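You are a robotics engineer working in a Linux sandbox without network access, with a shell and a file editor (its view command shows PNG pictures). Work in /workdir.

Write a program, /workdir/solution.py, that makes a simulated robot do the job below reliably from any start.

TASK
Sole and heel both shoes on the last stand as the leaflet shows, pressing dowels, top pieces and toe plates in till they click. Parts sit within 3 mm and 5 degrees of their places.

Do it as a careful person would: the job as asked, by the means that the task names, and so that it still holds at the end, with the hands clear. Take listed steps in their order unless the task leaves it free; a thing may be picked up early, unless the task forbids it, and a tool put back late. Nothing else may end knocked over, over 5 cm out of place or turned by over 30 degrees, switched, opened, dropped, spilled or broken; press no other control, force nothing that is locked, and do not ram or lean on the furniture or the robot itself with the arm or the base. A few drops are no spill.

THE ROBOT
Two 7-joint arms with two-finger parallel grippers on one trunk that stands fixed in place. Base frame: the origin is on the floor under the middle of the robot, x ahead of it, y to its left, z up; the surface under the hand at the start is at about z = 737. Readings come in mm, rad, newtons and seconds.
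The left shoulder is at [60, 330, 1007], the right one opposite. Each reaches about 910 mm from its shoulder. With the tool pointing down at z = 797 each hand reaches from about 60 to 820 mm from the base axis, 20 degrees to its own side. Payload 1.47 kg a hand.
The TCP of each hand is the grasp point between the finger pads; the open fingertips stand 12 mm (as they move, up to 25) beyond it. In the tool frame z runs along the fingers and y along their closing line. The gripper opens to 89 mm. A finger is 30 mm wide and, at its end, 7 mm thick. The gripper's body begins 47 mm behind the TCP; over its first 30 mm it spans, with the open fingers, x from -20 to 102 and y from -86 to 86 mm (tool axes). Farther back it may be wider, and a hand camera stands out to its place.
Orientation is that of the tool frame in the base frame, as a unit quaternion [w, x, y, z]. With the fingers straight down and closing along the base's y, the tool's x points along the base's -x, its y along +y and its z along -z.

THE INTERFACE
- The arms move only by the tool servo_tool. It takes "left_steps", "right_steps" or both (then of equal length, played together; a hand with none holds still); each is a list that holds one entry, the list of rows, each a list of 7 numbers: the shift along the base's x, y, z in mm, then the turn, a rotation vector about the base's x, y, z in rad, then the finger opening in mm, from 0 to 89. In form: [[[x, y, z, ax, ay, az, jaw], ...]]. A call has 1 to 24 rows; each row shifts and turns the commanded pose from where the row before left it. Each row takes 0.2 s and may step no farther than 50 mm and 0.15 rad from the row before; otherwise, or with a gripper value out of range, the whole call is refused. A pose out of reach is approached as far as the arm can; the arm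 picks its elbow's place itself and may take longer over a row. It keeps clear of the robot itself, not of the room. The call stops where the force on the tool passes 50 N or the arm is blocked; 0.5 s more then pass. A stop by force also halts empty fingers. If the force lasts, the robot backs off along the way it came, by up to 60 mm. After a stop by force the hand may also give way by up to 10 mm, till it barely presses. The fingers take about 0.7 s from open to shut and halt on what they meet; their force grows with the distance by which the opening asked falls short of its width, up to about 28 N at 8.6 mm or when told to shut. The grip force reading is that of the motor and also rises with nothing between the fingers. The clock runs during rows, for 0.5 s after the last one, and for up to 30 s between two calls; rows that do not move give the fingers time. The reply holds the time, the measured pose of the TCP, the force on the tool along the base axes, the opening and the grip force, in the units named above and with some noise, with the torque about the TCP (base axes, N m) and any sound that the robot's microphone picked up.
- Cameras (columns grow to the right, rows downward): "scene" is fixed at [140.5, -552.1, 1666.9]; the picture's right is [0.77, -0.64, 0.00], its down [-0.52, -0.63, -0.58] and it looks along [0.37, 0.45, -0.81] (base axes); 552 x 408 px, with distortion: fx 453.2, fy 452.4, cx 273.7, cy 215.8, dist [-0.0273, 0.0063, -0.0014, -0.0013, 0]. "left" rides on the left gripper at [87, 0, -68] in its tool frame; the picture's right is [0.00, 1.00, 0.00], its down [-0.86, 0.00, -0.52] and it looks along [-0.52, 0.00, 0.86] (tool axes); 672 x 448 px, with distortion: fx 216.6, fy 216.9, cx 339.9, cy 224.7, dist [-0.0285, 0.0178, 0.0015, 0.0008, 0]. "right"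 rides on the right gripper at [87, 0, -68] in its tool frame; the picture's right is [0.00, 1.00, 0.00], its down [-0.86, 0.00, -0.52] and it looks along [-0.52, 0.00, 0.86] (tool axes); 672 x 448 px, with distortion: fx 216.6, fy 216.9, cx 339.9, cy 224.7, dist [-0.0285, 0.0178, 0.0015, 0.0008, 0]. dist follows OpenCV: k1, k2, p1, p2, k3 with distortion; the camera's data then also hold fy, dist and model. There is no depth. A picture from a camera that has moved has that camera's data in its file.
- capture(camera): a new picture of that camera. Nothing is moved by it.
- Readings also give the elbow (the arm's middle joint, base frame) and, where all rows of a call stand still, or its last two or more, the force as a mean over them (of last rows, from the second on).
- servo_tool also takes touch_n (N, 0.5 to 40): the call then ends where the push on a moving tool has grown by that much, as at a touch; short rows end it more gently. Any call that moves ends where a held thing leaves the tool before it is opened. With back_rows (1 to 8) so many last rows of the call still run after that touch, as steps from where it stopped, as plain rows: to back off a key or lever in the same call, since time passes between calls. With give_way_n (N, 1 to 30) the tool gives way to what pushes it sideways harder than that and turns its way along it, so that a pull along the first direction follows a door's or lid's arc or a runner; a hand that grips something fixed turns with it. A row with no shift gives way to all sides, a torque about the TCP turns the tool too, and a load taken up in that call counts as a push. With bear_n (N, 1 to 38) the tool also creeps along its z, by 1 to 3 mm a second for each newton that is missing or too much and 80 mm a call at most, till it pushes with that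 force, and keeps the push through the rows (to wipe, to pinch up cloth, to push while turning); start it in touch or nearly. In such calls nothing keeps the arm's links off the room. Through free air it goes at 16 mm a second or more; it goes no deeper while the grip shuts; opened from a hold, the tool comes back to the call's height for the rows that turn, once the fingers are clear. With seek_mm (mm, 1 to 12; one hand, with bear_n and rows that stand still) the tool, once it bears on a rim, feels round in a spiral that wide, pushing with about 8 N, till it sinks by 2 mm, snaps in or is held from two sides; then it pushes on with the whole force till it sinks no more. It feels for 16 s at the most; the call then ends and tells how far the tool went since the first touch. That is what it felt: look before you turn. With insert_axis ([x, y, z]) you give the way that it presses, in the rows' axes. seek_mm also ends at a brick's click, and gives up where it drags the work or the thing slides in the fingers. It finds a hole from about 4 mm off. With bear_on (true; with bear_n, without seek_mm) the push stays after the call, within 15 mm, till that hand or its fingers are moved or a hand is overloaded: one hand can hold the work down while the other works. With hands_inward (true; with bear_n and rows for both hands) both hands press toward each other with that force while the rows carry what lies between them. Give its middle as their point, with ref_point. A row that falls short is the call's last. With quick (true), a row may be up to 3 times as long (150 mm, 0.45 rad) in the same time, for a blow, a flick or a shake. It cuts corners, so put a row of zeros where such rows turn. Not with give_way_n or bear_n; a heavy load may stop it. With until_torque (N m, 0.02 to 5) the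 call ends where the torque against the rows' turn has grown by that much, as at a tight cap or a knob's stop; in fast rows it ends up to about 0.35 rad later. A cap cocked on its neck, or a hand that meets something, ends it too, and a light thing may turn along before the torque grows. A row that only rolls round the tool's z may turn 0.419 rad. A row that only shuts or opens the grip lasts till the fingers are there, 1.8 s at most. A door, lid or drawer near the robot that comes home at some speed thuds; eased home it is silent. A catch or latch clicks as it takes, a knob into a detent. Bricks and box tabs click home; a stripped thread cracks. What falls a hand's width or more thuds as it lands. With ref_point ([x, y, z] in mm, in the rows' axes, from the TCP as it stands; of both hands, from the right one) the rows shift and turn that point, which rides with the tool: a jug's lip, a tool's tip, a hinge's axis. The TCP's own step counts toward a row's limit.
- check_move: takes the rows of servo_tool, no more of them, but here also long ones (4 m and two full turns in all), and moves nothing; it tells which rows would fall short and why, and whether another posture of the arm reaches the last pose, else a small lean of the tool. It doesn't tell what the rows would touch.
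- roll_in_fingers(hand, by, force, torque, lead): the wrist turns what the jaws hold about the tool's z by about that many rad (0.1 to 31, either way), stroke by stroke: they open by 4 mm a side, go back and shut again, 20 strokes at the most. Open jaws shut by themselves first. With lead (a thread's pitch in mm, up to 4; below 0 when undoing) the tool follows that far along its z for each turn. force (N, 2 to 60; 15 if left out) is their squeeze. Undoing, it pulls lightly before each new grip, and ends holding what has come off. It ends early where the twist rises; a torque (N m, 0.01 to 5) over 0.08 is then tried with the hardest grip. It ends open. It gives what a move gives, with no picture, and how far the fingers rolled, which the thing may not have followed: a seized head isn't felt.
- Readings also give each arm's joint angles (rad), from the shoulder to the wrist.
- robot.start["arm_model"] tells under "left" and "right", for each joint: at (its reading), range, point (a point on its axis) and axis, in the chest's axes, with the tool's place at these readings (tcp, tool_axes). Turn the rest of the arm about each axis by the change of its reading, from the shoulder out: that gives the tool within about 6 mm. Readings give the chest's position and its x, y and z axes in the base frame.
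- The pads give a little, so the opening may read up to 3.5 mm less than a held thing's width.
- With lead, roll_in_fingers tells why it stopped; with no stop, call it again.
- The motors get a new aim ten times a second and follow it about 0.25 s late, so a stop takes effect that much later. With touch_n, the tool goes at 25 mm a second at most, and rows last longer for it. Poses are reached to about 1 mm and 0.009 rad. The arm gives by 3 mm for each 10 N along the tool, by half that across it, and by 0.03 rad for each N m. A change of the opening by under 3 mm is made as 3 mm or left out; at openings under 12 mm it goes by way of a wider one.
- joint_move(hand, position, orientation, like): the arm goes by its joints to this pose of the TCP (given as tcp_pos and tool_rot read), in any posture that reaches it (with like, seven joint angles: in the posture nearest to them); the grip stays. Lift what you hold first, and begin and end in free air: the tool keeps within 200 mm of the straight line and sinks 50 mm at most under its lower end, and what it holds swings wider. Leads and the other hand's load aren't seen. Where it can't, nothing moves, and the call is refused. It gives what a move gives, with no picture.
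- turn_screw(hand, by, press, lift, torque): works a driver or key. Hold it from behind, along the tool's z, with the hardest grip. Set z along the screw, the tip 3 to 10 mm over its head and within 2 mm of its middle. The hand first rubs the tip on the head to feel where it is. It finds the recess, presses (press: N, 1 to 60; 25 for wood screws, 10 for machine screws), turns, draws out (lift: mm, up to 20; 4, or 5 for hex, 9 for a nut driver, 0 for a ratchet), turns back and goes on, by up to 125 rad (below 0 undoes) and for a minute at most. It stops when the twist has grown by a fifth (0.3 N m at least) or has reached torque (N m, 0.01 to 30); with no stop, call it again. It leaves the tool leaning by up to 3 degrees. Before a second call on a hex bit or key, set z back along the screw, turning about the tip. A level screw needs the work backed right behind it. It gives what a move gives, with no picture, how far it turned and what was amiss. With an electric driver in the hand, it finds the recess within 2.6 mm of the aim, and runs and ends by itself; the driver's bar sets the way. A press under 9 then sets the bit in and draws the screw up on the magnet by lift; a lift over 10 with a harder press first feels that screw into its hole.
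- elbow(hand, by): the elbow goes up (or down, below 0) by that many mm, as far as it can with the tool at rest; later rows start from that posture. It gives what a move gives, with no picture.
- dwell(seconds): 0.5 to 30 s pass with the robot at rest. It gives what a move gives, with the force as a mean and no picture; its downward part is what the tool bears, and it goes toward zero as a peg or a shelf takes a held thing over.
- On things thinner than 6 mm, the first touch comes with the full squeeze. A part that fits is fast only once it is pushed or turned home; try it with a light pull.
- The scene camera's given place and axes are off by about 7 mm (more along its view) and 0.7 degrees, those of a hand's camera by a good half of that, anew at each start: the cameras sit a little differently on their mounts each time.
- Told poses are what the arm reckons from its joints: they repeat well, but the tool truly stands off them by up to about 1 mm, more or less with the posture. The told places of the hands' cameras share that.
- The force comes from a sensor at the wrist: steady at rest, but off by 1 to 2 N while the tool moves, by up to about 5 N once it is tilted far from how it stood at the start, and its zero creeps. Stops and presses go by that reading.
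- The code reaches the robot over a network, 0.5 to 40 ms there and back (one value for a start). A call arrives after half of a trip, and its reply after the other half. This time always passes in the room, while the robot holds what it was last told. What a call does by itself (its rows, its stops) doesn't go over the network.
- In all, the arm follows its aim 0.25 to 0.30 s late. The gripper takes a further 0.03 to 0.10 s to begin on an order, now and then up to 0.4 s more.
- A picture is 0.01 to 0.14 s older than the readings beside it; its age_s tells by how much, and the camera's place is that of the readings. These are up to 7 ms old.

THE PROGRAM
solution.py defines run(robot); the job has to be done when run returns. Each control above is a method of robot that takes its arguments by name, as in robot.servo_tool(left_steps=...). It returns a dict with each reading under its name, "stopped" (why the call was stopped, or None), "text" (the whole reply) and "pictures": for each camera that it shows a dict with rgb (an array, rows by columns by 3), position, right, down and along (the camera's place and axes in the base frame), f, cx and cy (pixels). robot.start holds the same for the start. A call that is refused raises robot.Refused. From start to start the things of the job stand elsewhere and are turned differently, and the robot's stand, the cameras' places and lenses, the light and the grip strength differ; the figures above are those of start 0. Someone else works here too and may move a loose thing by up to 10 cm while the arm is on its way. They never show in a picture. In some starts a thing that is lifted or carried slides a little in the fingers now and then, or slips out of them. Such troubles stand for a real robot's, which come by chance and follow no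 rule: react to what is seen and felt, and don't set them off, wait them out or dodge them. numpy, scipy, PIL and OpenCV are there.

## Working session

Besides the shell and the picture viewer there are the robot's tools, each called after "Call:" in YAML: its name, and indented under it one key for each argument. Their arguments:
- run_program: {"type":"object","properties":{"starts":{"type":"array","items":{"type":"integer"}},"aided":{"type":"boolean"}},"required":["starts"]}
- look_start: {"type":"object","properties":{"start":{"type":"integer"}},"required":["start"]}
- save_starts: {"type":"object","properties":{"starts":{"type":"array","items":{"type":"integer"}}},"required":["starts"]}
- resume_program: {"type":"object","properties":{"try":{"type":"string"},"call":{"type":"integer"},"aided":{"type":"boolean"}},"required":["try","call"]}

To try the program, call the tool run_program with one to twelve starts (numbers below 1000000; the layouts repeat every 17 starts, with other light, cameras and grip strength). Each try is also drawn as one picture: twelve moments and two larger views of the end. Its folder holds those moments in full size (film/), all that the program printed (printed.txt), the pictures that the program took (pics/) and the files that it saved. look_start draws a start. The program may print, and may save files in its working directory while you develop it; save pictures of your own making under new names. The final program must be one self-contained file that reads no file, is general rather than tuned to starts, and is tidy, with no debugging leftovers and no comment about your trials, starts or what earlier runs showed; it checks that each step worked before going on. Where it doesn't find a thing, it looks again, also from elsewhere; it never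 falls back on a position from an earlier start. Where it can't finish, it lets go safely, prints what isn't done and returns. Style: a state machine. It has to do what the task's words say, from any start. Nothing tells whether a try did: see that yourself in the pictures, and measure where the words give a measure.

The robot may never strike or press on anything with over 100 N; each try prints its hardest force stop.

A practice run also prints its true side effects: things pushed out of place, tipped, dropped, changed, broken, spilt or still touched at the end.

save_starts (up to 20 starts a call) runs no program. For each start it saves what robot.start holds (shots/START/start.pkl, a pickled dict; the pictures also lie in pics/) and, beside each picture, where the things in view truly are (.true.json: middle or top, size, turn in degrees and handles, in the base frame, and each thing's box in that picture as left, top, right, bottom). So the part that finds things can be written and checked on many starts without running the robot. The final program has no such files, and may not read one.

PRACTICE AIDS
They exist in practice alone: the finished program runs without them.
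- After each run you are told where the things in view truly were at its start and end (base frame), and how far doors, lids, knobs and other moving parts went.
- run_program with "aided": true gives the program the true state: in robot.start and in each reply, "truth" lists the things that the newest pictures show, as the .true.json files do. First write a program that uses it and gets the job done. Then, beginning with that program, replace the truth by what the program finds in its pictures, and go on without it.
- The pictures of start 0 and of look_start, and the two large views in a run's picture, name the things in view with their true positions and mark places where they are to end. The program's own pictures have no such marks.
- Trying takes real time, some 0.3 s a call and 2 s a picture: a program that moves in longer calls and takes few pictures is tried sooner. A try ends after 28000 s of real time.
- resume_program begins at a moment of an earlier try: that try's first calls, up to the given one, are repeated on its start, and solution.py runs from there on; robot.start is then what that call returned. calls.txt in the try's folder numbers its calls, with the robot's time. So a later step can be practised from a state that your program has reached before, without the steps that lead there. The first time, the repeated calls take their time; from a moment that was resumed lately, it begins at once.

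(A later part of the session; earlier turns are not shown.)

```bash
cd /workdir && cat src/e_bench.py
```

```text
# ---------------------------------------------------------------- the bench, and planning on it

LEANS = (0, 8, -8, 16, -16, 24, -24, 32, -32, 40, -40, 48, -48, 56, -56)

# How the tool sits on a grip: at the part's underside or not, turned about its z, and leaning.
Manner = namedtuple("Manner", "under turn lean")
# A way to hold a part: the arm, the grip, the tool's pose in the part's axes, the opening with
# which to come and go, and the part's pose where it is picked and where it is put.
Hold = namedtuple("Hold", "cost part arm grip manner tool opening pick put")
# Where a part of some shape may lie, and from how far to look there.
Lead = namedtuple("Lead", "shape point distance")


class Part:
    def __init__(self, shape, pose):
        self.shape, self.pose = shape, pose

    @property
    def centre(self):
        return self.shape.centre(self.pose)


def shoe_on(stand, side):
    return stand @ frame(y=-MIRROR[side] * SHOE_SPACING / 2)


class Bench:
    """Where things are, as far as they have been seen."""

    def __init__(self, stand):
        self.stand, self.leaflet, self.mats = stand, None, {}
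        self.loose, self.fitted, self.leads = [], [], []

    @property
    def level(self):
        return self.stand[2, 3] - SHOE_HEIGHT

    def boxes(self):
        foot = self.stand @ frame(z=-SHOE_HEIGHT)
        boxes = [box(foot, (-200, -1000, 0), (800, 1000, -200)), box(foot, (-28, -107, 0), (118, 107, 10))]
        for side in MIRROR:
            shoe = shoe_on(self.stand, side)
            boxes += sole_boxes(shoe, MIRROR[side], 32)
            boxes += [box(shoe, (x0, -y, -10), (x1, y, -depth)) for x0, x1, y, depth in SHOE_BLOCKS]
        for side, mat in self.mats.items():
            boxes += [box(mat, (x0, MIRROR[side] * y0, -20), (x1, MIRROR[side] * y1, z))
                      for x0, x1, y0, y1, z in MAT_BLOCKS]
        if self.leaflet is not None:
            boxes.append(box(self.leaflet, LEAFLET.low - 12 * UP, LEAFLET.high))
        return boxes + [b for part in self.fitted for b in part.shape.boxes(part.pose)]

    def fixtures(self):
        return Obstacles(self.boxes())

    def obstacles(self, but=None):
        return Obstacles(self.boxes() + [b for part in self.loose if part is not but
                                         for b in part.shape.boxes(part.pose)])

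    def locate(self, shape, views, near, radius):
        """The things of a shape that a pair of views shows round a point, the surest first."""
        sightings = []
        if isinstance(shape, Solid):
            fixtures = self.fixtures()
            for spot in solid_spots(shape, views):
                for guess in solid_guesses(shape, views, spot) if norm((spot - near)[:2]) < radius else []:
                    seen = fit_resting(shape, views, guess, 3)
                    if fixtures.distance(apply(seen.pose, shape.core)).min() > -3:
                        sightings.append(seen._replace(
                            quality=seen.quality + 0.4 * (cover(shape, views, seen.pose) - 0.5)))
        else:
            plane = frame(*near[:2], near[2] + shape.thick / 2)
            for view in views:
                for guess in sheet_guesses(shape, view, plane, radius, np.arange(0, 360, 10), 3):
                    guess = fit(shape, [view], guess, [15, 15, 12, 4, 4, 15], shape.radius / 8 + 2)
                    if guess.quality > 0.35:
                        guess = fit(shape, views, guess.pose, [15] * 6, 5)
                        sightings.append(fit_resting(shape, views, guess.pose, 3))
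        found = []
        for sighting in sorted(sightings, key=lambda s: -s.quality):
            part = Part(shape, sighting.pose)
            part.q = sighting.quality, sighting.seen  # DEBUG
            if sighting.quality > 0.78 and sighting.seen > 0.4 and all(
                    norm(part.centre - other.centre) > 20 for other in found):
                found.append(part)
        return found

    def note_parts(self, shapes, views, near, radius):
        """Add the parts that the views show, and leads to small ones that they only hint at."""
        stacked = [part for part in self.fitted if part.shape is not TOE_PLATE]
        for shape in sorted(shapes, key=lambda s: -s.radius):
            for view in views:
                view.obstacles = self.obstacles() if isinstance(shape, Solid) else self.fixtures()
            for part in self.locate(shape, views, near, radius):
                if all(norm(part.centre - other.centre) > (5 if other in stacked else 14)
                       for other in self.loose + self.fitted):
                    self.loose.append(part)
            if shape is TOE_PLATE:
                self.leads += [Lead(shape, point, 180) for view in views
                               for point in patches(shape, view) if norm(point - near) < radius]

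    def note_mat(self, side):
        """Find a mat from the parts on their rests; its empty rests are leads."""

        def empty(mat):
            places = [(shape, shape.centre(mat @ pose)) for shape, pose in mat_places(side)]
            return [Lead(shape, point, 200) for shape, point in places
                    if not any(part.shape is shape and norm(part.centre - point) < 9 for part in self.loose)]

        mats = [part.pose @ inverse(pose) for part in self.loose
                for shape, pose in mat_places(side) if shape is part.shape]
        mats = [frame(*mat[:2, 3], self.level, yaw_of(mat)) for mat in mats]
        mat = min(mats, key=lambda m: len(empty(m)), default=None)
        if mat is not None and len(empty(mat)) < 6:
            self.mats[side] = mat
            self.leads += empty(mat)

    def note_leaflet(self, views):
        seen = fit(LEAFLET, views, leaflet_guess(views, self.level), [20, 20, 2, 2, 2, 6], 20)
        if seen.quality > 0.7 and seen.seen > 0.25:
            self.leaflet = seen.pose


def clearance(arm, tool, opening, obstacles, load=None):
    """The least gap between the obstacles and the hand with its load (points in the tool's axes)."""
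    middles, radii = arm.balls(tool, opening)
    gap = (obstacles.distance(middles) - radii).min()
    return gap if load is None else min(gap, obstacles.distance(apply(tool, load)).min())


def route(arm, goal, obstacles, load):
    """Poses that take the tool to the goal, by the lowest way that clears the obstacles."""

    def gap(pose):
        return clearance(arm, pose, arm.jaw, obstacles, load)

    def margin(poses):
        """How much room is to spare along a path; less is asked for near its ends."""
        spare = np.inf
        for a, b in zip(poses, poses[1:]):
            for share in np.linspace(0, 1, int(norm(b[:3, 3] - a[:3, 3]) / 15) + 2)[1:]:
                pose = blend(a, b, share)
                asked = min(room + 0.08 * norm(pose[:3, 3] - end[:3, 3]) for end, room in ends)
                spare = min(spare, gap(pose) - min(asked, 14))
        return spare

    def way_out(pose):
        """The pose, or the nearest one beside it, from which the hand can rise."""
        shifts = [np.zeros(3)] + [apply(frame(yaw=yaw), (far, 0, 5)) for far in (25, 55, 90, 140)
                                  for yaw in range(0, 360, 45)]
        for shift in shifts:
            beside = shifted(pose, shift)
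            if margin([pose, beside, raised(beside, pose[2, 3] + 200)]) > -14:
                return beside
        return pose

    def raised(pose, z):
        return arm.within_reach(shifted(pose, (z - pose[2, 3]) * UP))

    start = arm.tool
    ends = [(end, min(gap(end), 6) - 2) for end in (start, goal)]
    best = arm.sweep(start, goal)
    spare = margin([start] + best)
    if spare < 0:
        first, last = way_out(start), way_out(goal)
        for z in max(start[2, 3], goal[2, 3]) + np.arange(0, 230, 25):
            over = raised(first, z)
            path = [first, over] + arm.sweep(over, raised(last, z)) + [last, goal]
            room = margin([start] + path)
            if room > min(spare + 1.5, 0):
                best, spare = path, room
            if spare >= 0 or z > arm.shoulder[2] + 60:
                break
    return best


def open_side(point, obstacles):
    """The direction, as near the vertical as may be, from which what is round a point is in sight."""
    points = point + grid((-25, 0, 25), (-25, 0, 25), (14,))
    directions = [apply(frame(yaw=yaw, pitch=lean), UP) for lean in (0, 20, 35, 50) for yaw in range(0, 360, 45)]
    return min(directions, key=lambda direction: np.sum(obstacles.free_share(point + 180 * direction, points) < 1))


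def viewpoint(arm, point, eye, obstacles):
    """The easiest pose of the tool in which its camera looks at a point from about eye."""
    choices = []
    for yaw, off, lift in itertools.product(range(0, 360, 30), (10, 25, 40), (0, 50, 100)):
        tool = frame(yaw=yaw) @ DOWN
        sight = apply(tool @ frame(pitch=-off), UP)
        tool = turned(tool, swing(sight, point - eye - lift * UP), np.zeros(3))
        wanted = shifted(tool, eye + lift * UP - apply(tool, CAMERA))
        tool = arm.within_reach(wanted)
        cost = (arm.strain(tool) + 0.5 * (2 * abs(off - 25) + lift + norm(tool[:3, 3] - wanted[:3, 3]))
                + 0.3 * (180 - tilt_of(tool)) + 0.05 * abs(arm.twist(tool) - arm.twist(arm.tool)))
        choices.append((cost, tool))
    for cost, tool in sorted(choices, key=lambda c: c[0]):
        if cost < np.inf and clearance(arm, tool, WIDE_OPEN, obstacles) > 20:
            return tool
    return None


@functools.lru_cache(maxsize=None)
def tool_on(shape, grip, manner):
    """The tool's pose in a part's axes for a grip."""
    rotation = frame(pitch=manner.lean) @ DOWN
    pad = apply(rotation, grid(np.arange(-15, 15.1), (0,), tip_reach(grip.width) - np.arange(0, 38, 0.5)))
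    depth = pad[:, 2].min() + grip.bite - pad[:, 2]
    middle = pad[(depth > 0) & (depth < shape.thick), 0].mean()
    face = frame(*grip.at, pitch=grip.pitch) @ (shape.overturn if manner.under else frame())
    return (face @ frame(yaw=grip.yaw - 90 + manner.turn)
            @ shifted(rotation, [-middle, 0, -grip.bite - pad[:, 2].min()]))


def ways_to_hold(arms, part, obstacles, puts, paddle=None):
    """The ways to bring a part to one of the poses puts: by its own grips, or else by a paddle."""

    def easiest(arm, poses, tool, openings):
        choices = [(np.inf, None)]
        for pose in poses:
            tilt = 180 - tilt_of(pose @ tool)
            strain = arm.strain(pose @ tool) if tilt < 66 else np.inf
            if strain < np.inf and all(clearance(arm, shifted(pose @ tool, 2.5 * UP), opening, obstacles) > -1.5
                                       for opening in openings):
                room = clearance(arm, pose @ tool @ frame(z=-14), openings[0], obstacles)
                slant = angle_between(apply(pose @ tool, CAMERA) - shape.centre(pose), UP)
                choices.append((strain + 0.3 * tilt + 4 * max(0, 8 - room) + 0.6 * max(0, slant - 55), pose))
        return min(choices, key=lambda choice: choice[0])

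    shape = part.shape
    grips, twins = ([paddle], [frame()]) if paddle else (shape.grips, shape.twins)
    picks, puts = ([pose @ twin for pose in poses for twin in twins] for poses in ([part.pose], puts))
    under = all(tilt_of(pick) > 110 for pick in picks)
    for arm, grip, turn, lean in itertools.product(arms, grips, (0, 180), LEANS):
        manner = Manner(under, turn, lean)
        tool = tool_on(shape, grip, manner)
        openings = grip.width + (8 if shape in SOLES.values() else 13), grip.width
        pick_cost, pick = easiest(arm, picks, tool, openings)
        put_cost, put = easiest(arm, [] if pick is None else puts, tool, openings)
        if put is not None:
            cost = (grip.cost + 0.6 * abs(lean) + pick_cost + put_cost + 0.1 * abs(part.centre[1] - put[1, 3])
                    + 0.08 * (abs(part.centre[1] - arm.shoulder[1]) + abs(put[1, 3] - arm.shoulder[1])))
            yield Hold(cost, part, arm, grip, manner, tool, openings[0], pick, put)


def stopovers(shape, spot, pitches):
    """The poses in which a part, at one of these pitches, may be set down on a level spot."""
    poses = []
    for yaw, pitch in itertools.product(range(-90, 91, 45), pitches):
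        attitude = frame(pitch=pitch)
        heights = apply(attitude, shape.cloud)[:, 2]
        foot = shape.cloud[heights < heights.min() + 0.1].mean(0)
        poses.append(spot @ frame(yaw=yaw) @ frame(*(foot - shape.middle)[:2]) @ attitude @ frame(*-foot))
    return poses


def ways_to_slide(arms, part, obstacles, entry):
    """The ways to push a sheet by its edge, with shut fingers, to where it is easy to take."""
    shape = part.shape
    for yaw in range(0, 360, 90):
        way, aside = frame(yaw=yaw)[:3, :2].T
        pose = shifted(part.pose, 40 * (part.pose[:3, :3] @ way) * [1, 1, 0])
        if obstacles.distance(apply(pose, shape.cloud) + 5 * UP).min() < -3 or not any(
                hold.cost < 130 for hold in ways_to_hold(arms, Part(shape, pose), obstacles, [entry])):
            continue
        for off in (0, -0.16, 0.16):
            edge = shape.rim[np.argmin(unit(shape.rim - shape.middle - off * shape.radius * aside) @ way)]
            paddle = Grip(tuple(edge - 17 * way), yaw + 90, 0, 0.0, shape.thick + 1.5, 100 * abs(off))
            for hold in ways_to_hold(arms, part, obstacles, [pose], paddle):
                if 0 <= (-hold.manner.lean if hold.manner.turn else hold.manner.lean) <= 32:
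                    yield hold
```

```bash
cd /workdir && cat src/f_job.py
```

```text
# ---------------------------------------------------------------- the job

# A step of the leaflet on one shoe: the part's place in the shoe's axes, how far it slides along
# its z to get there, and whether it has to click.
Step = namedtuple("Step", "side shape place entry clicks")

# Where to look for a missing part: a point in the stand's axes, and the camera's lean from there.
SEARCH_ROUND = [
    ((130, 90, -115), (0, 1.2)), ((130, -90, -115), (0, -1.2)), ((60, 450, -115), (0, 0)),
    ((60, -450, -115), (0, 0)), ((300, 130, -115), (0, 0)), ((260, -200, -115), (0, 0)),
    ((-40, 200, -115), (0, 0)), ((-40, -200, -115), (0, 0)), ((270, 420, -115), (0, 0)),
    ((220, -450, -115), (0, 0)), ((-40, 0, -115), (-0.4, 0)), ((210, 0, -115), (0.7, 0)),
    ((100, 0, 12), (0, 0)), ((130, 280, -110), (0, 0)), ((110, -280, -110), (0, 0))]
MOST_SETBACKS = 9                         # in any one step
PUSHES = (14, 26, 38, 42, 45, 48, 48)


def leaflet_steps():
    """Every step, on both shoes before the next; the shoes take turns to be first."""

    def stages(side):
        toe = frame(TOE_HOLE[0], MIRROR[side] * TOE_HOLE[1], RISE + 9)
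        return [[Step(side, SHANK, frame(87, 0, rise(87), pitch=-SLOPE), 3.5, False)],
                [Step(side, CORKS[side], frame(z=RISE), 4.0, False)],
                [Step(side, DOWEL, frame(x, 0, 7), 13.0, True) for x in DOWEL_HOLES],
                [Step(side, SOLES[side], frame(z=5), 27.0, False)],
                [Step(side, DARK_LIFT, frame(z=11), 22.0, False)],
                [Step(side, PALE_LIFT, frame(z=17), 16.0, False)],
                [Step(side, DARK_LIFT, frame(z=23), 10.0, False)],
                [Step(side, TOP_PIECE, frame(z=32), 4.5, True)],
                [Step(side, TOE_PLATE, toe, 12.0, True)]]

    steps = []
    for number, (right, left) in enumerate(zip(stages("right"), stages("left"))):
        steps += left + right if number % 2 else right + left
    return steps


class Job:
    """The state machine: each state is a method that returns the next state."""

    def __init__(self, robot):
        self.link = Link(robot)
        self.arms = {side: Arm(self.link, side) for side in ("left", "right")}
        self.steps = leaflet_steps()
        self.bench = self.arm = self.hold = None
        self.errand = None                # what is to be done with the part once it is gripped
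        self.held = None                  # the pose of the part in the tool's axes
        self.place = None                 # where it is to be inserted, in the shoe's axes
        self.target = None                # the same in the base frame, as last seen
        self.failures = []                # the hold of each setback in this step
        self.visited = []                 # the eye points from which its part has been looked for
        self.presses = 0

    def run(self, state):
        while state:
            try:
                state = state()
            except Setback as setback:
                print("Setback:", setback)
                state = self.recover

    # -- helpers

    @property
    def step(self):
        return self.steps[0]

    @property
    def part(self):
        return self.hold.part

    @property
    def shoe(self):
        return shoe_on(self.arm.stand, self.step.side)

    @property
    def normal(self):
        return (self.shoe @ self.step.place)[:3, 2]

    @property
    def entry(self):
        """The pose down to which the part is brought in the fingers."""
        return self.shoe @ self.step.place @ frame(z=min(self.step.entry, 7) - 1)

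    @property
    def soled(self):
        return any(part.shape is SOLES[self.step.side] for part in self.bench.fitted)

    def loose(self, shape):
        return [part for part in self.bench.loose if part.shape is shape]

    def missing(self):
        """The shapes of which fewer are known than needed."""
        needed = [step.shape for step in self.steps]
        return [shape for shape in dict.fromkeys(needed) if len(self.loose(shape)) < needed.count(shape)]

    def holding(self):
        return self.held is not None and abs(self.arm.opening - self.hold.grip.width + 1) < 4.5

    def times_failed(self, hold):
        return sum((other.arm, other.grip, other.manner[:2]) == (hold.arm, hold.grip, hold.manner[:2])
                   for other in self.failures if other)

    def travel(self, goal, arm=None, step=32.0):
        arm = arm or self.arm
        carrying = arm is self.arm and self.held is not None
        load = apply(self.held, self.part.shape.cloud[::3]) if carrying else None
        obstacles = self.bench.obstacles(self.part if carrying else None)
        for _ in range(3):
            arm.aim = arm.tool
            stopped = arm.move(route(arm, goal, obstacles, load), step, rest=1)
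            push = arm.reading("contact_force")
            if norm(push) > 8:
                arm.move([shifted(arm.tool, 15 * unit(push))])
                raise Setback("the hand has met something")
            if stopped and "fell short" not in stopped:
                raise Setback(stopped)
            if arm.miss(goal) < 8:
                return
        rest = self.rest_pose(arm)
        arm.move([arm.within_reach(shifted(arm.tool, max(rest[2, 3] - arm.tool[2, 3], 0) * UP))], touch_n=6)
        if clearance(arm, arm.tool, arm.jaw, obstacles, load) > 70:
            arm.unwind(rest)
        raise Setback("the arm does not get there")

    def rest_pose(self, arm):
        return frame(*arm.shoulder[:2] + [310, 0], self.bench.level + 290) @ DOWN

    def park(self, arm):
        self.travel(self.rest_pose(arm), arm)
        arm.raise_elbow()

    def use(self, arm):
        if self.arm not in (None, arm):
            self.park(self.arm)
        self.arm = arm

    def look(self):
        return self.arm.look(self.bench.fixtures())

    def scan(self, point, distance, direction=UP):
        """Two views of a point from either side of a direction, or none where the arm can't."""
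        arm = self.arm
        aside = unit(np.cross(UP, point - arm.shoulder + 1e4 * direction))
        tools = [viewpoint(arm, point, point + distance * unit(direction + way * aside),
                           self.bench.obstacles()) for way in (-0.25, 0.25)]
        if any(tool is None for tool in tools):
            return []
        arm.jaw, views = WIDE_OPEN, []
        for tool in sorted(tools, key=lambda t: norm(t[:3, 3] - arm.tool[:3, 3])):
            self.travel(tool)
            views.append(self.look())
        return views

    def next_lookout(self):
        """The point and the eye of the next look for the step's part: leads first, then a round."""
        bench, shape = self.bench, self.step.shape
        known = [part for part in bench.loose + bench.fitted if part.shape is shape]
        leads = ((lead.point, lead.point + lead.distance * open_side(lead.point, bench.fixtures()))
                 for lead in bench.leads if lead.shape is shape
                 and all(norm(lead.point - part.centre) > 25 for part in known))
        rounds = (apply(bench.stand, [point, point + distance * unit(np.r_[lean, 1.0])])
                  for distance in (230, 300) for point, lean in SEARCH_ROUND)
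        for point, eye in itertools.chain(leads, rounds):
            if all(norm(eye - other) > 45 for other in self.visited):
                return point, eye
        return None

    def errands(self, part):
        """What may be done with a part, the shortest detour first: its cost, its kind and the ways."""
        shape, entry = part.shape, self.entry
        scene = self.arms.values(), part, self.bench.obstacles(part)
        ball = self.shoe @ frame(160, 0, RISE + 5 * self.soled)
        yield 0, "insert", ways_to_hold(*scene, [entry])
        if shape is TOE_PLATE:
            yield 120, "set down", ways_to_hold(*scene, stopovers(shape, ball @ frame(z=8), (49, 62, 75)))
            yield 200, "insert", ways_to_hold(*scene, [entry @ frame(yaw=yaw) for yaw in range(45, 360, 45)])
            yield 300, "set down", ways_to_hold(*scene, stopovers(shape, ball, (180,)))
        elif shape is not DOWEL:
            if not shape.bent:
                yield 150, "set down", ways_to_hold(*scene, stopovers(shape, ball, (0,)))
            yield 200, "slide", ways_to_slide(*scene, entry)

    def seen_shoe(self, view, pose):
        """The shoe's pose as a view shows it, in which the part is at the given pose."""
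        side, soled = self.step.side, self.soled
        view.hide([apply(pose, self.part.shape.cloud)])
        mark, offset = (SOLES[side], frame(z=5)) if soled else (SHOES[side], frame())
        seen = fit(mark, [view], self.shoe @ offset, [1, 1, 0.6, 0.2, 0.2, 1 if soled else 0.3], 3)
        return seen.pose @ inverse(offset) if seen.quality > 0.75 and seen.seen > 0.2 else self.shoe

    def lose_part(self):
        """Forget where the part is, and look for it first where it may have fallen."""
        bench, part = self.bench, self.part
        if self.held is not None:
            part.pose, self.held = self.arm.tool @ self.held, None
        high, low = np.r_[part.centre[:2], bench.stand[2, 3] + 15], np.r_[part.centre[:2], bench.level + 12]
        leads = [Lead(part.shape, low, 200), Lead(part.shape, low, 290)]
        if part.centre[2] > high[2] - 30 and bench.fixtures().distance(high[None]) < 60:
            leads.insert(0, Lead(part.shape, high, 170))
        bench.loose.remove(part)
        bench.leads, self.visited = leads + bench.leads, []

    def let_go(self):
        self.part.pose, self.held = self.arm.tool @ self.held, None
        self.arm.let_go(self.hold.opening)
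        self.arm.draw_back(self.hold.grip.bite + 16)

    def lay_down(self, pose):
        """Bring the part over a pose, lower it till it touches, and let it go."""
        arm, goal = self.arm, pose @ inverse(self.held)
        self.travel(arm.within_reach(shifted(goal, 30 * UP)))
        arm.settle(shifted(goal, 20 * UP), touch_n=4)
        arm.move([shifted(goal, -8 * UP)], step=1.5, touch_n=4)
        self.let_go()

    # -- states

    def find_stand(self):
        """Find the shoes in the hand cameras' pictures; where they don't show, look from elsewhere."""
        sightings = []
        for arm in self.arms.values():
            if self.failures:
                shift = [220 + 25 * len(self.failures), 130 * MIRROR[arm.side], 80]
                arm.move(arm.sweep(arm.tool, shifted(DOWN, arm.shoulder + shift)), rest=1)
            view = arm.look()
            plane = frame(550, 0, arm.shoulder[2] - 140)
            sightings += [fit(STAND, [view], guess, [20, 20, 15, 0.7, 0.7, 8], 14)
                          for guess in sheet_guesses(STAND, view, plane, 330, np.arange(0, 360, 6), 2)]
        best = max(sightings, key=lambda s: s.quality, default=None)
        if best is None or best.quality < 0.65:
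            raise Setback("the shoes are not in sight")
        self.bench = Bench(frame(*best.pose[:3, 3], yaw_of(best.pose)))
        self.arm = self.arms["right"]
        return self.calibrate

    def calibrate(self):
        """Look at the shoes from four sides and touch one, to learn how the camera truly sits."""
        arm = next(arm for arm in self.arms.values() if arm.stand is None)
        self.use(arm)
        stand, sightings = self.bench.stand, []
        bearing = np.degrees(np.arctan2(*(stand[:3, 3] - arm.shoulder)[1::-1]))
        arm.jaw = WIDE_OPEN
        for x, y, twist, pitch in ((20, 80, 100, 0), (160, 60, 0, -25), (90, 0, -100, -20), (20, -10, 0, 0)):
            point = apply(shoe_on(stand, arm.side), (x, MIRROR[arm.side] * y, 0))
            tool = frame(yaw=bearing + MIRROR[arm.side] * twist, pitch=pitch) @ DOWN
            self.travel(arm.within_reach(shifted(tool, point - apply(tool, (10, 0, 125)))))
            view = arm.look()
            seen = fit(STAND, [view], stand, [15, 15, 15, 1, 1, 3], 16)
            seen = fit(STAND, [view], seen.pose, [15, 15, 15, 1, 1, 3], 5)
            if seen.quality > 0.7:
                sightings.append((view, find_edges(view, STAND, seen.pose, 2)))
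        if len(sightings) < 3:
            raise Setback("the shoes are not seen well enough")
        arm.fix, stand = calibrate(sightings, arm.fix, stand, None)
        self.bench.stand = stand
        arm.jaw = 0.0
        touch = frame(*apply(shoe_on(stand, arm.side), (15, 0, tip_reach(0))), bearing) @ DOWN
        self.travel(shifted(touch, 9 * UP))
        touched = arm.move([shifted(touch, -8 * UP)], step=1.2, touch_n=3)
        felt = arm.tool[2, 3] - tip_reach(0)
        arm.draw_back(40)
        if not touched:
            raise Setback("the shoe is not felt where it is seen")
        arm.fix, arm.stand = calibrate(sightings, arm.fix, stand, felt)
        self.bench.stand = arm.stand
        return self.survey

    def survey(self):
        """Find the leaflet, the mat and the parts on this arm's side."""
        side, bench = self.arm.side, self.bench
        point = apply(bench.stand, (120, -MIRROR[side] * 290, RAIL_HEIGHT - SHOE_HEIGHT))
        views = self.scan(point, 310)
        if views:
            bench.note_leaflet(views)
            bench.note_parts({shape for shape, _ in mat_places(side)} - {DOWEL}, views, point, 330)
            bench.note_mat(side)
            bench.note_parts([DOWEL, TOE_PLATE], views, point, 330)
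        return self.find

    def find(self):
        if any(arm.stand is None for arm in self.arms.values()):
            return self.calibrate
        if self.step.shape in self.missing() and self.next_lookout():
            return self.search
        return self.plan if self.loose(self.step.shape) else self.give_up

    def search(self):
        point, eye = self.next_lookout()
        self.visited.append(eye)
        self.use(min(self.arms.values(), key=lambda arm: norm(eye - arm.shoulder)))
        views = self.scan(point, norm(eye - point), unit(eye - point))
        if views:
            self.bench.note_parts(self.missing(), views, point, 200)
        return self.find

    def plan(self):
        """Choose a part, where to bring it and how to hold it."""
        shape, bench = self.step.shape, self.bench
        parts = self.loose(shape)
        parts = [part for part in parts if part.centre[2] > bench.level + 80] or parts
        best, self.hold = np.inf, None
        for part in parts:
            for detour, errand, holds in self.errands(part):
                for hold in holds if detour < best else []:
                    cost = detour + hold.cost + 40 * self.times_failed(hold)
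                    if cost < best:
                        best, self.hold, self.errand = cost, hold, errand
        if self.hold is None:
            for part in parts:
                bench.loose.remove(part)
                bench.leads.insert(0, Lead(shape, part.centre, 170))
            self.visited = []
            raise Setback(f"there is no way to take the {shape.name}")
        self.part.pose = self.hold.pick
        self.place = self.step.place @ inverse(self.entry) @ self.hold.put
        self.use(self.hold.arm)
        return self.approach

    def approach(self):
        """Look at the part from beside its grip and from just over it."""
        arm, hold, part = self.arm, self.hold, self.part
        arm.jaw = hold.opening
        lookouts = [arm.within_reach(part.pose @ hold.tool @ frame(*shift)) for shift in (
            (-45, 55, -55), (-45, -55, -55), (0, 55, -70), (0, -55, -70), (-60, 0, -90), (0, 0, -70))]
        self.travel(max(lookouts, key=lambda tool: (
            arm.strain(tool) < np.inf, min(10, clearance(arm, tool, arm.jaw, self.bench.obstacles())))))
        arm.raise_elbow()
        views = [self.look()]
        seen = fit(part.shape, views, part.pose, [5, 5, 2, 1, 1, 8], 5)
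        if seen.quality > 0.6:
            self.travel(arm.within_reach(seen.pose @ hold.tool @ frame(z=-hold.grip.bite - 14)), step=14)
            views.append(self.look())
            seen = fit_resting(part.shape, views, seen.pose, 3)
        if seen.quality <= 0.6 or angle_between(seen.pose[:3, 2], part.pose[:3, 2]) > 30:
            self.lose_part()
            raise Setback(f"the {part.shape.name} is not where it was")
        part.pose = seen.pose
        self.hold = hold._replace(pick=seen.pose)
        return self.slide if self.errand == "slide" else self.grasp

    def grasp(self):
        arm, hold = self.arm, self.hold
        arm.settle(hold.pick @ hold.tool, touch_n=5)
        self.held = inverse(arm.tool) @ hold.pick
        self.held[1, 3] = inverse(hold.tool)[1, 3]
        arm.grip(hold.grip.width)
        if self.holding():
            arm.move([shifted(arm.tool, 30 * UP)], step=8)
        if not self.holding():
            raise Setback("the grip has missed")
        return self.carry

    def slide(self):
        """Set the shut fingers down behind the part and push it along the bench."""
        arm, hold, part = self.arm, self.hold, self.part
        way = (part.shape.centre(hold.put) - part.centre) * [1, 1, 0]
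        arm.grip(0)
        if arm.move([hold.pick @ hold.tool], step=2, touch_n=3):
            arm.draw_back(1)
        arm.move([shifted(arm.aim, way)], step=3, touch_n=10)
        arm.draw_back(20)
        part.pose = shifted(part.pose, way)
        return self.start_afresh

    def carry(self):
        if self.errand != "insert":
            return self.set_down
        over = shifted(self.shoe @ self.place, (self.step.entry + 16) * self.normal)
        self.travel(self.arm.within_reach(over @ inverse(self.held)))
        return self.align

    def set_down(self):
        self.lay_down(self.hold.put)
        return self.start_afresh

    def start_afresh(self):
        self.lose_part()
        self.hold = None
        return self.recover

    def align(self):
        """See how the part sits in the fingers and where its place is, in one picture."""
        arm, shape = self.arm, self.part.shape
        view = self.look()
        if not self.holding():
            raise Setback(f"the {shape.name} has left the fingers")
        if shape is not DOWEL:
            pose, axes = arm.tool @ self.held, arm.tool[:3, :3]
            firm = fit(shape, [view], pose, [0.15, 0.05, 0.15, 0.2, 0.2, 0.6], 1.5, axes)
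            slid = fit(shape, [view], pose, [4, 0.3, 1.5, 1, 6, 3], 7, axes)
            seen = firm if firm.quality > slid.quality - 0.12 else slid
            if seen is slid: print("slid", shape.centre(slid.pose) - shape.centre(pose), turn_vector(slid.pose @ inverse(pose)))  # DEBUG
            if seen.quality < 0.5:
                raise Setback(f"the {shape.name} sits badly in the fingers")
            self.held = inverse(arm.tool) @ seen.pose
        self.target = self.seen_shoe(view, arm.tool @ self.held) @ self.place
        return self.insert

    def insert(self):
        """Lower the part into its place; feel round for the hole where it stays on the rim."""
        arm, step, normal = self.arm, self.step, self.normal
        goal = self.target @ inverse(self.held)
        enough = 0.6 * step.entry if step.clicks else 3.0

        def short():
            return (arm.tool - goal)[:3, 3] @ normal

        self.link.clicks = self.presses = 0
        arm.settle(shifted(goal, (step.entry + 2.5) * normal), touch_n=6)
        arm.move([shifted(goal, (step.entry - 5) * normal)], step=1, touch_n=4)
        pegged = step.entry > 4
        for _ in range(2):
            if pegged and short() > enough:
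                arm.move([shifted(goal, -3 * normal)], step=2, touch_n=8)
        if pegged and short() > enough and self.holding():
            print("seek", round(short(), 1))  # DEBUG
            arm.move([], rest=3, bear_n=10, seek_mm=5, insert_axis=(-normal).tolist())
            arm.bear(1)
        print("short", self.part.shape.name, round(short(), 1))  # DEBUG
        if not self.holding() or short() > (0.75 * step.entry if pegged else step.entry + 4):
            arm.draw_back(step.entry + 10)
            raise Setback(f"the {step.shape.name} does not go in")
        if step.shape is TOP_PIECE:
            arm.push_till_click(PUSHES[:3])
            print("held push", self.link.clicks, arm.load, round(short(), 1))  # DEBUG
        return self.release

    def release(self):
        self.let_go()
        return self.press if self.part.shape is DOWEL else self.inspect

    def inspect(self):
        """See where the part has come to lie; one that lies far off is taken up again."""
        part, shape = self.part, self.part.shape
        if shape is TOE_PLATE:
            views = self.scan(part.centre, 150) or [self.look()]
            seen = max((fit(shape, views, self.target @ frame(z=1, yaw=yaw), [2, 2, 2, 0.3, 0.3, 10], 4)
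                        for yaw in (0, -15, 15)), key=lambda s: s.quality)
        else:
            views = [self.look()]
            seen = fit(shape, views, self.target, [3, 3, 2, 0.3, 0.3, 4], 5)
        self.target = shape.twin_near(self.seen_shoe(views[-1], seen.pose) @ self.step.place, seen.pose)
        print("seen", round(seen.quality, 2), shape.centre(seen.pose) - shape.centre(self.target), turn_vector(seen.pose @ inverse(self.target)))  # DEBUG
        if seen.quality < 0.5 and not self.link.clicks:
            self.lose_part()
            raise Setback(f"the {shape.name} is not in its place")
        part.pose = seen.pose
        askew = abs(yaw_of(inverse(self.target) @ seen.pose))
        if shape is TOE_PLATE and askew > 2.0 + 0.3 * len(self.failures):
            self.hold = None
            raise Setback(f"the {shape.name} sits askew")
        return self.press

    def press(self):
        """Press the part home with the fingertips, and feel how high it stands."""
        arm, part, hold, clicks = self.arm, self.part, self.hold, self.step.clicks
        spread = 0.0 if clicks else max(hold.grip.width - 18, 0)
        home = self.target @ tool_on(part.shape, hold.grip._replace(width=spread, bite=0.1), hold.manner)

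        def height():
            return (arm.tool - home)[:3, 3] @ self.normal

        if height() < 8:
            arm.draw_back(14 - height())
        arm.jaw = spread
        if arm.miss(home) > 35:
            self.travel(arm.within_reach(shifted(home, 18 * UP)))
        arm.move([shifted(home, 14 * UP)], rest=4)
        arm.aim = blend(arm.aim, arm.tool, 0.8)
        arm.move([shifted(home, -6 * UP)], step=2, touch_n=4)
        print("before", round(height(), 1))  # DEBUG
        if clicks and height() > -2:
            arm.push_till_click(PUSHES)
            if arm.load: print("pressed", self.link.clicks, arm.load, round(height(), 1))  # DEBUG
        elif height() > 1.2:
            dragged = self.target @ inverse(part.pose) @ arm.tool
            dragged = shifted(dragged, (arm.tool - dragged)[2, 3] * UP)
            spiral = [shifted(dragged, apply(frame(yaw=yaw), (1.5 + yaw / 340, 0, 0))) for yaw in range(0, 720, 45)]
            arm.load = 3 + 4 * self.presses
            arm.move([dragged, *spiral, dragged], step=3, bear_n=arm.load, insert_axis=[0, 0, -1])
            print("rubbed", round(height(), 1))  # DEBUG
        felt = height()
        arm.draw_back(14)
        if (self.link.clicks and felt < 2.2) if clicks else felt < 1.2:
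            return self.next_step
        self.presses += 1
        if felt < -2:
            self.lose_part()
        if felt < -2 or self.presses > 2:
            raise Setback(f"the {part.shape.name} does not go home")
        arm.jaw = hold.opening
        arm.move([arm.within_reach(shifted(home, 22 * UP))], rest=3)
        return self.press if part.shape is DOWEL else self.inspect

    def next_step(self):
        self.part.pose = self.shoe @ self.step.place
        self.bench.loose.remove(self.part)
        self.bench.fitted.append(self.part)
        self.steps.pop(0)
        self.hold, self.failures, self.visited = None, [], []
        return self.find if self.steps else self.finish

    def recover(self):
        """Go on from where a setback has left things."""
        self.failures.append(self.hold)
        if len(self.failures) > MOST_SETBACKS:
            return self.give_up
        if self.holding():
            if self.times_failed(self.hold) % 2 == 0:
                self.hold, self.errand = self.hold._replace(put=self.hold.pick), "set down"
            return self.carry
        if self.held is not None:
            self.let_go()
            self.lose_part()
        self.hold = None
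        return self.find if self.bench else self.find_stand

    def give_up(self):
        print("Not done:", ", ".join(f"{step.shape.name} ({step.side} shoe)" for step in self.steps))
        if self.holding():
            with contextlib.suppress(Setback):
                self.lay_down(self.hold.pick)
        if self.holding():
            with contextlib.suppress(Setback):
                self.arm.aim = self.arm.tool
                self.arm.move([shifted(self.arm.tool, -200 * UP)], step=4, touch_n=4)
                self.let_go()
        return self.finish

    def finish(self):
        with contextlib.suppress(Setback):
            if self.arm:
                self.park(self.arm)
        return None


def run(robot):
    job = Job(robot)
    job.run(job.find_stand)
```

```bash
cd /workdir && cat src/b_shapes.py; cat build.py; cat x6.py
```

```text
# ---------------------------------------------------------------- the things of the job
# A shoe's axes: origin in its rear heel hole, x to the toe, z up.  Outlines are those of the
# right-hand shoe, as rows of (x, least y, greatest y); the left-hand shoe is its mirror image.

SOLE_OUTLINE = [
    (-20.6, -3, 3), (-20, -6.6, 6.6), (-19, -9.2, 9.4), (-17, -12.1, 12.2), (-14, -14.7, 14.8),
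    (-10, -17, 17.1), (-5, -19.2, 19.3), (0, -20.8, 21), (10, -23.2, 23.5), (20, -24.6, 25.4),
    (30, -25.4, 26.8), (40, -25.4, 27.6), (50, -24.8, 28), (60, -24, 28.1), (70, -23.6, 28.6),
    (80, -24.4, 29.9), (90, -26.5, 31.9), (100, -29.8, 34.7), (110, -33.3, 37.1),
    (120, -36.3, 38.6), (130, -38.1, 39), (140, -38.9, 38.6), (150, -39.1, 37.5),
    (160, -38.8, 36.2), (170, -37.6, 33.9), (180, -35.7, 30.7), (190, -33.1, 26.8),
    (200, -29.9, 22.2), (210, -25.8, 16.5), (216, -22.5, 12.1), (220, -19.3, 8.3),
    (222, -16.7, 5.5), (223.5, -13.7, 1.7), (224.4, -8.5, -3)]
CORK_OUTLINE = [
    (130.9, -22.5, 22.8), (132, -24.2, 24.7), (133, -25.1, 25.5), (135, -25.7, 26.2),
    (140, -26.2, 26), (147, -26.4, 25.4), (154, -26.4, 24.4), (161, -26, 23.2), (168, -25.2, 21.4),
    (175, -23.9, 19.3), (182, -22, 16.5), (188, -20.3, 14.1), (191, -19, 12.5), (192, -18.1, 11.6),
    (193, -16, 9.5)]
HEEL_OUTLINE = [(x, -y, y) for x, y in [
    (-18.1, 1.5), (-17.5, 5), (-16, 9), (-14, 12.1), (-11, 15.2), (-7, 17.8), (-2, 19.8), (4, 21.6),
    (12, 23.3), (20, 24.6), (28, 25.7), (36, 26.5), (43, 27), (45, 26.5), (46, 25)]]
PLATE_OUTLINE = [(x, -y, y) for x, y in [
    (-9.4, 20), (-7, 20), (-3, 19.7), (-1, 19.3), (1, 18.6), (3, 17.4), (5, 15.8), (7, 13.6),
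    (8.6, 11.3), (10.1, 8.2), (11.1, 4.8), (11.5, 1.5)]]
DOWEL_HOLES = (0.0, 30.0)
TOE_HOLE = (209.0, -4.1)
WAIST = (51.0, 125.0)                     # the shoe rises between these two x
RISE = 15.0
SLOPE = np.degrees(np.arctan2(RISE, WAIST[1] - WAIST[0]))
SHOE_SPACING = 120.0
SHOE_HEIGHT = 124.5                       # heel seat over the bench
RAIL_HEIGHT = 18.0
MIRROR = {"right": 1, "left": -1}

# Colours are (warmth, greenness, brightness) against the bench's: see tone_of.  The rarity tells
# how sure it is that nothing round a thing has its colour; sheens are its colours where it shines.
Colour = namedtuple("Colour", "middle spread rarity sheens", defaults=[0.6, ()])
# A grip: the point between the pads, the closing line's yaw and the face's pitch there, the
# width, how far the fingertips reach below that point, and how unwelcome the grip is.
Grip = namedtuple("Grip", "at yaw pitch width bite cost")


def rise(x):
    return np.interp(x, WAIST, (0.0, RISE))


def outline(rows, mirror=1, shift=0.0):
    """The smooth, counter-clockwise loop through rows of (x, least y, greatest y)."""
    rows = np.array(rows, float)
    x = np.interp(np.arange(0, len(rows) - 0.9, 1 / 3), np.arange(len(rows)), rows[:, 0])
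    y = PchipInterpolator(rows[:, 0], rows[:, 1:])(x)
    loop = np.r_[np.c_[x, y[:, 0]], np.c_[x, y[:, 1]][::-1]]
    return (loop * [1, mirror] + [0, shift])[::mirror]


def rectangle(x0, x1, y0, y1):
    return np.array([[x0, y0], [x1, y0], [x1, y1], [x0, y1]], float)


def circle(x, y, radius, count=24):
    angle = np.linspace(0, 2 * np.pi, count, endpoint=False)
    return np.c_[x + radius * np.cos(angle), y + radius * np.sin(angle)]


def along_loop(loop, step, least, carried=None):
    """Evenly spaced points of a loop (or of values carried along it) and its outward normals."""
    sides = np.roll(loop, -1, 0) - loop
    lengths = norm(sides) + 1e-9
    ends = np.cumsum(lengths)
    count = int(max(least, ends[-1] / step))
    at = (np.arange(count) + 0.5) * ends[-1] / count
    i = np.searchsorted(ends, at)
    share = ((at - ends[i]) / lengths[i] + 1)[:, None]
    values = loop if carried is None else carried
    points = values[i] + share * (np.roll(values, -1, 0)[i] - values[i])
    return points, unit(np.c_[sides[i, 1], -sides[i, 0]])


def grown(loop, by):
    points, normals = along_loop(loop, 1.0, 12)
    return points + by * normals


def sole_boxes(pose, mirror, depth):
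    """Boxes round a sole, or round a shoe's welt, piece by piece from heel to toe."""
    loop, cuts, boxes = outline(SOLE_OUTLINE, mirror), (-21, WAIST[0], 88, 105, WAIST[1], 180, 224.4), []
    for a, b in zip(cuts, cuts[1:]):
        y = loop[(loop[:, 0] >= a) & (loop[:, 0] <= b), 1]
        slope = np.degrees(np.arctan2(rise(b) - rise(a), b - a))
        boxes.append(box(pose @ frame(a, 0, rise(a), pitch=-slope), (0, y.min(), 0), (b - a, y.max(), -depth)))
    return boxes


class Shape:
    """What is known of a thing's form and colour, in its own axes.

    twins are the turns that leave it as it is; rests are the pitches at which it can lie.
    """

    def __init__(self, name, cloud, thick, colour, grips, twins):
        self.name, self.cloud, self.thick, self.colour, self.grips = name, cloud, thick, colour, grips
        self.twins = twins or [np.eye(4)]
        self.low, self.high = cloud.min(0), cloud.max(0)
        self.middle = (self.low + self.high) / 2
        self.radius = norm(cloud - self.middle).max()
        self.overturn = frame(z=-thick, roll=180)

    def centre(self, pose):
        return apply(pose, self.middle)

    def boxes(self, pose):
        return [box(pose, self.low, self.high)]

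    def twin_near(self, pose, other):
        return max((pose @ twin for twin in self.twins), key=lambda p: np.sum(p[:3, :3] * other[:3, :3]))


class Sheet(Shape):
    """A sheet, known by the edges of its upper face; bent is the mirror of the shoe that it follows."""

    rests = (0, 180)

    def __init__(self, name, loops, holes, thick, colour, grips=(), twins=None, bent=0, step=2.0):
        self.loops, self.holes, self.bent = loops, holes, bent
        height = rise if bent else np.zeros_like
        samples = [along_loop(loop, step, 10) for loop in loops + [h[::-1] for h in holes]]
        flat, normal = (np.concatenate(s) for s in zip(*samples))

        def lifted(xy):
            return np.c_[xy, height(xy[:, 0])]

        self.rim = lifted(flat)
        self.ahead = lifted(flat + 0.2 * np.c_[-normal[:, 1], normal[:, 0]])
        self.inner = lifted(flat - 2.5 * normal)
        super().__init__(name, np.r_[self.rim, self.rim - thick * UP], thick, colour, grips, twins)

    def boxes(self, pose):
        return sole_boxes(pose, self.bent, self.thick) if self.bent else super().boxes(pose)

    def contour(self, view, pose):
        """The rim's points, their outward normals in the picture, and how wide the wall shows there."""
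        rim, ahead, inner, foot = view.project(
            apply(pose, [self.rim, self.ahead, self.inner, self.rim - self.thick * UP]))
        normal = unit(ahead - rim)[:, ::-1] * [1, -1]
        normal *= np.sign(((rim - inner) * normal).sum(1))[:, None]
        return self.rim, normal, np.clip(((foot - rim) * normal).sum(1), 0, 20)


class Solid(Shape):
    """A small convex body, known by its silhouette."""

    def __init__(self, name, layers, colour, grips, rests, twins=None, peg=0.0):
        self.corners = np.concatenate([np.c_[loop, np.full(len(loop), z)] for loop, z in layers])
        self.rests = rests
        self.core = np.c_[self.corners[:, :2], self.corners[:, 2].clip(-4, 4)]    # never inside a hole
        self.inner = 0.5 * (self.corners + self.corners.mean(0))
        foot = self.corners[:, 2].min() - peg
        super().__init__(name, np.r_[[foot * UP], self.corners], np.ptp(self.corners[:, 2]), colour, grips, twins)
        self.middle = (self.corners.min(0) + self.corners.max(0)) / 2

    def contour(self, view, pose):
        seen = view.project(apply(pose, self.corners))
        hull = cv2.convexHull(seen.astype(np.float32), returnPoints=False)[:, 0]
        points, normal = along_loop(seen[hull], np.inf, 64, self.corners[hull])
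        return points, normal, np.zeros(len(points))


def shoes_shape(places):
    """The bare undersides of the shoes at these places: pairs of mirror and y."""
    loops, holes = [], []
    for mirror, y in places:
        loops.append(grown(outline(SOLE_OUTLINE, mirror, y), -0.15))
        holes += [circle(x, y, 4.05) for x in DOWEL_HOLES]
        holes += [circle(TOE_HOLE[0], y + mirror * TOE_HOLE[1], 2.8),
                  rectangle(53.1, 120.9, y - 8.25, y + 8.25),
                  grown(outline(CORK_OUTLINE, mirror, y), 0.65)]
    return Sheet("shoes", loops, holes, 4.0, Colour((0.78, -0.03, 0.1), (0.2, 0.12, 0.8)),
                 bent=places[0][0], step=2.0 * len(places))


def sole_shape(mirror):
    holes = HEEL_HOLES + [circle(TOE_HOLE[0], mirror * TOE_HOLE[1], 2.9)]
    grips = [Grip((68, mirror * 2.7, rise(68)), 90, -SLOPE, 54.5, 5.6, 0),
             Grip((36, mirror * 1.0, 0), 90, 0, 53.0, 5.6, 25), Grip((138, 0, RISE), 90, 0, 77.8, 5.6, 30)]
    return Sheet("sole", [grown(outline(SOLE_OUTLINE, mirror), 0.1)], holes, 5.0,
                 Colour((0.63, 0.08, 0.4), (0.15, 0.1, 0.7)), grips, bent=mirror, step=3.0)


def cork_shape(mirror):
    grips = [Grip((162, mirror * -3.0, 0), 0, 0, 62.2, 4.6, 0),
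             Grip((147, mirror * -0.5, 0), 90, 0, 52.0, 4.6, 25)]
    return Sheet("cork filler", [outline(CORK_OUTLINE, mirror)], [], 4.0,
                 Colour((0.78, 0.07, 0.15), (0.16, 0.1, 0.7)), grips)


HEEL_HOLES = [circle(x, 0, 4.2) for x in DOWEL_HOLES]
HEEL_GRIPS = [Grip((14, 0, 0), 0, 0, 64.0, 6.0, 0), Grip((36, 0, 0), 90, 0, 53.5, 6.0, 35)]
STAND = shoes_shape([(mirror, -mirror * SHOE_SPACING / 2) for mirror in MIRROR.values()])
SHOES = {side: shoes_shape([(mirror, 0.0)]) for side, mirror in MIRROR.items()}
SOLES = {side: sole_shape(mirror) for side, mirror in MIRROR.items()}
CORKS = {side: cork_shape(mirror) for side, mirror in MIRROR.items()}
SHANK = Sheet("shank", [rectangle(-33.0, 33.0, -7.0, 7.0)], [], 3.5,
              Colour((-0.04, -0.07, 0.2), (0.14, 0.09, 1.2)), [Grip((0, 0, 0), 90, 0, 14.5, 3.8, 0)],
              [frame(), frame(yaw=180)])
DARK_LIFT = Sheet("dark lift", [outline(HEEL_OUTLINE)], HEEL_HOLES, 6.0,
                  Colour((0.55, -0.2, -0.4), (0.24, 0.11, 0.7)), HEEL_GRIPS)
PALE_LIFT = Sheet("pale lift", [outline(HEEL_OUTLINE)], HEEL_HOLES, 6.0,
                  Colour((0.36, 0.09, 0.6), (0.15, 0.1, 0.7)), HEEL_GRIPS)
TOP_PIECE = Sheet("top piece", [outline(HEEL_OUTLINE)], [], 9.0,
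                  Colour((-0.03, -0.08, -0.55), (0.13, 0.08, 0.7)), HEEL_GRIPS)
DOWEL = Solid("dowel", [(circle(0, 0, r), z) for r, z in ((2.6, 20), (4, 18.5), (4, -18.5), (2.6, -20))],
              Colour((0.52, 0.06, 0.1), (0.22, 0.13, 0.9)),
              [Grip((0, 0, 20), 90, 0, 8.0, 16.0, 0), Grip((4, 0, 12), 90, 90, 8.0, 7.2, 20)],
              (0, 90, 180, 270),
              [frame(yaw=yaw, roll=roll) for yaw in range(0, 360, 30) for roll in (0, 180)])
BRASS = Colour((1.2, 0.62, 0.1), (0.6, 0.36, 1.5), 1.0,
               [Colour((0.5, 0.38, 0.8), (0.25, 0.14, 0.6)), Colour((0.12, 0.05, 1.1), (0.2, 0.2, 0.45))])
TOE_PLATE = Solid("toe plate", [(outline(PLATE_OUTLINE), z) for z in (0, -4)], BRASS,
                  [Grip((-5, 0, 0), 90, 0, 40.0, 6.0, 5), Grip((1, 0, 0), 0, 0, 20.9, 6.0, 0)],
                  (0, 49, -53, 180), peg=12.0)
# A shoe's upper and its post: x from, x to, half the width, depth under the heel seat.
SHOE_BLOCKS = [(-22, 105, 26, 82), (105, 145, 28, 56), (145, 195, 26, 36), (15, 70, 24, 120)]
# The right-hand mat, its rests and its holders: x from, x to, y from, y to, height over the bench.
MAT_BLOCKS = [(-155, 155, -155, 155, 8), (-106, -66, 96, 120, 18), (33, 93, 96, 120, 33),
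              (-140, 130, -4, 20, 18), (-140, 30, -92, -68, 18), (-92, -84, -150, -134, 18),
              (-48, -40, -150, -134, 18), (15, 85, -150, -130, 24), (88, 106, -89, -71, 22)]
LEAFLET = Sheet("leaflet", [rectangle(0, 315, -210, 210)], [], 0.0,
                Colour((0.03, -0.09, 0.85), (0.15, 0.1, 0.4)), step=10.0)
LEAFLET_LEAN = -60.0


def mat_places(side):
    """The shapes that a mat is made for, each with its pose there."""
    places = [(SHANK, -65.7, -142.5, 21.5), (CORKS[side], -159.7, -79, 22), (DOWEL, 27.5, -140, 30),
              (DOWEL, 72.5, -140, 30), (SOLES[side], -102.3, 108, 23), (DARK_LIFT, -115.3, 8, 24),
              (DARK_LIFT, -15.2, 8, 24), (PALE_LIFT, 85, 8, 24), (TOP_PIECE, -115.3, -80, 27)]
    return [(shape, frame(x, MIRROR[side] * y, z)) for shape, x, y, z in places]


"""build.py clean | build.py "dict(...)" [run call] [extra.py]"""
import sys,glob,pickle,base64
src=''.join(open(f).read() for f in sorted(glob.glob('/workdir/src/*.py')))
if sys.argv[1]!='clean':
    cfg=eval(sys.argv[1]); rest=sys.argv[2:]; extra=''
    if rest and rest[-1].endswith('.py'): extra=open(rest.pop()).read()
    if rest:
        S=pickle.load(open(glob.glob(f'/workdir/runs/{rest[0]}*/snaps.pkl')[0],'rb')); cfg['call']=int(rest[1]); cfg['snap']=base64.b64encode(S[cfg['call']]).decode()
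    src+=f'\nCONFIG={cfg!r}\n'+open('/workdir/dbg.py').read()+extra
if sys.argv[1]=='clean': src=''.join(l for l in src.splitlines(True) if not l.rstrip().endswith('# DEBUG'))
compile(src,'solution.py','exec'); open('/workdir/solution.py','w').write(src); print(len(src.splitlines()),'lines')
def hk(self,f):
    while self.step.shape.name!='sole': self.steps.pop(0)
    return f(self)
```

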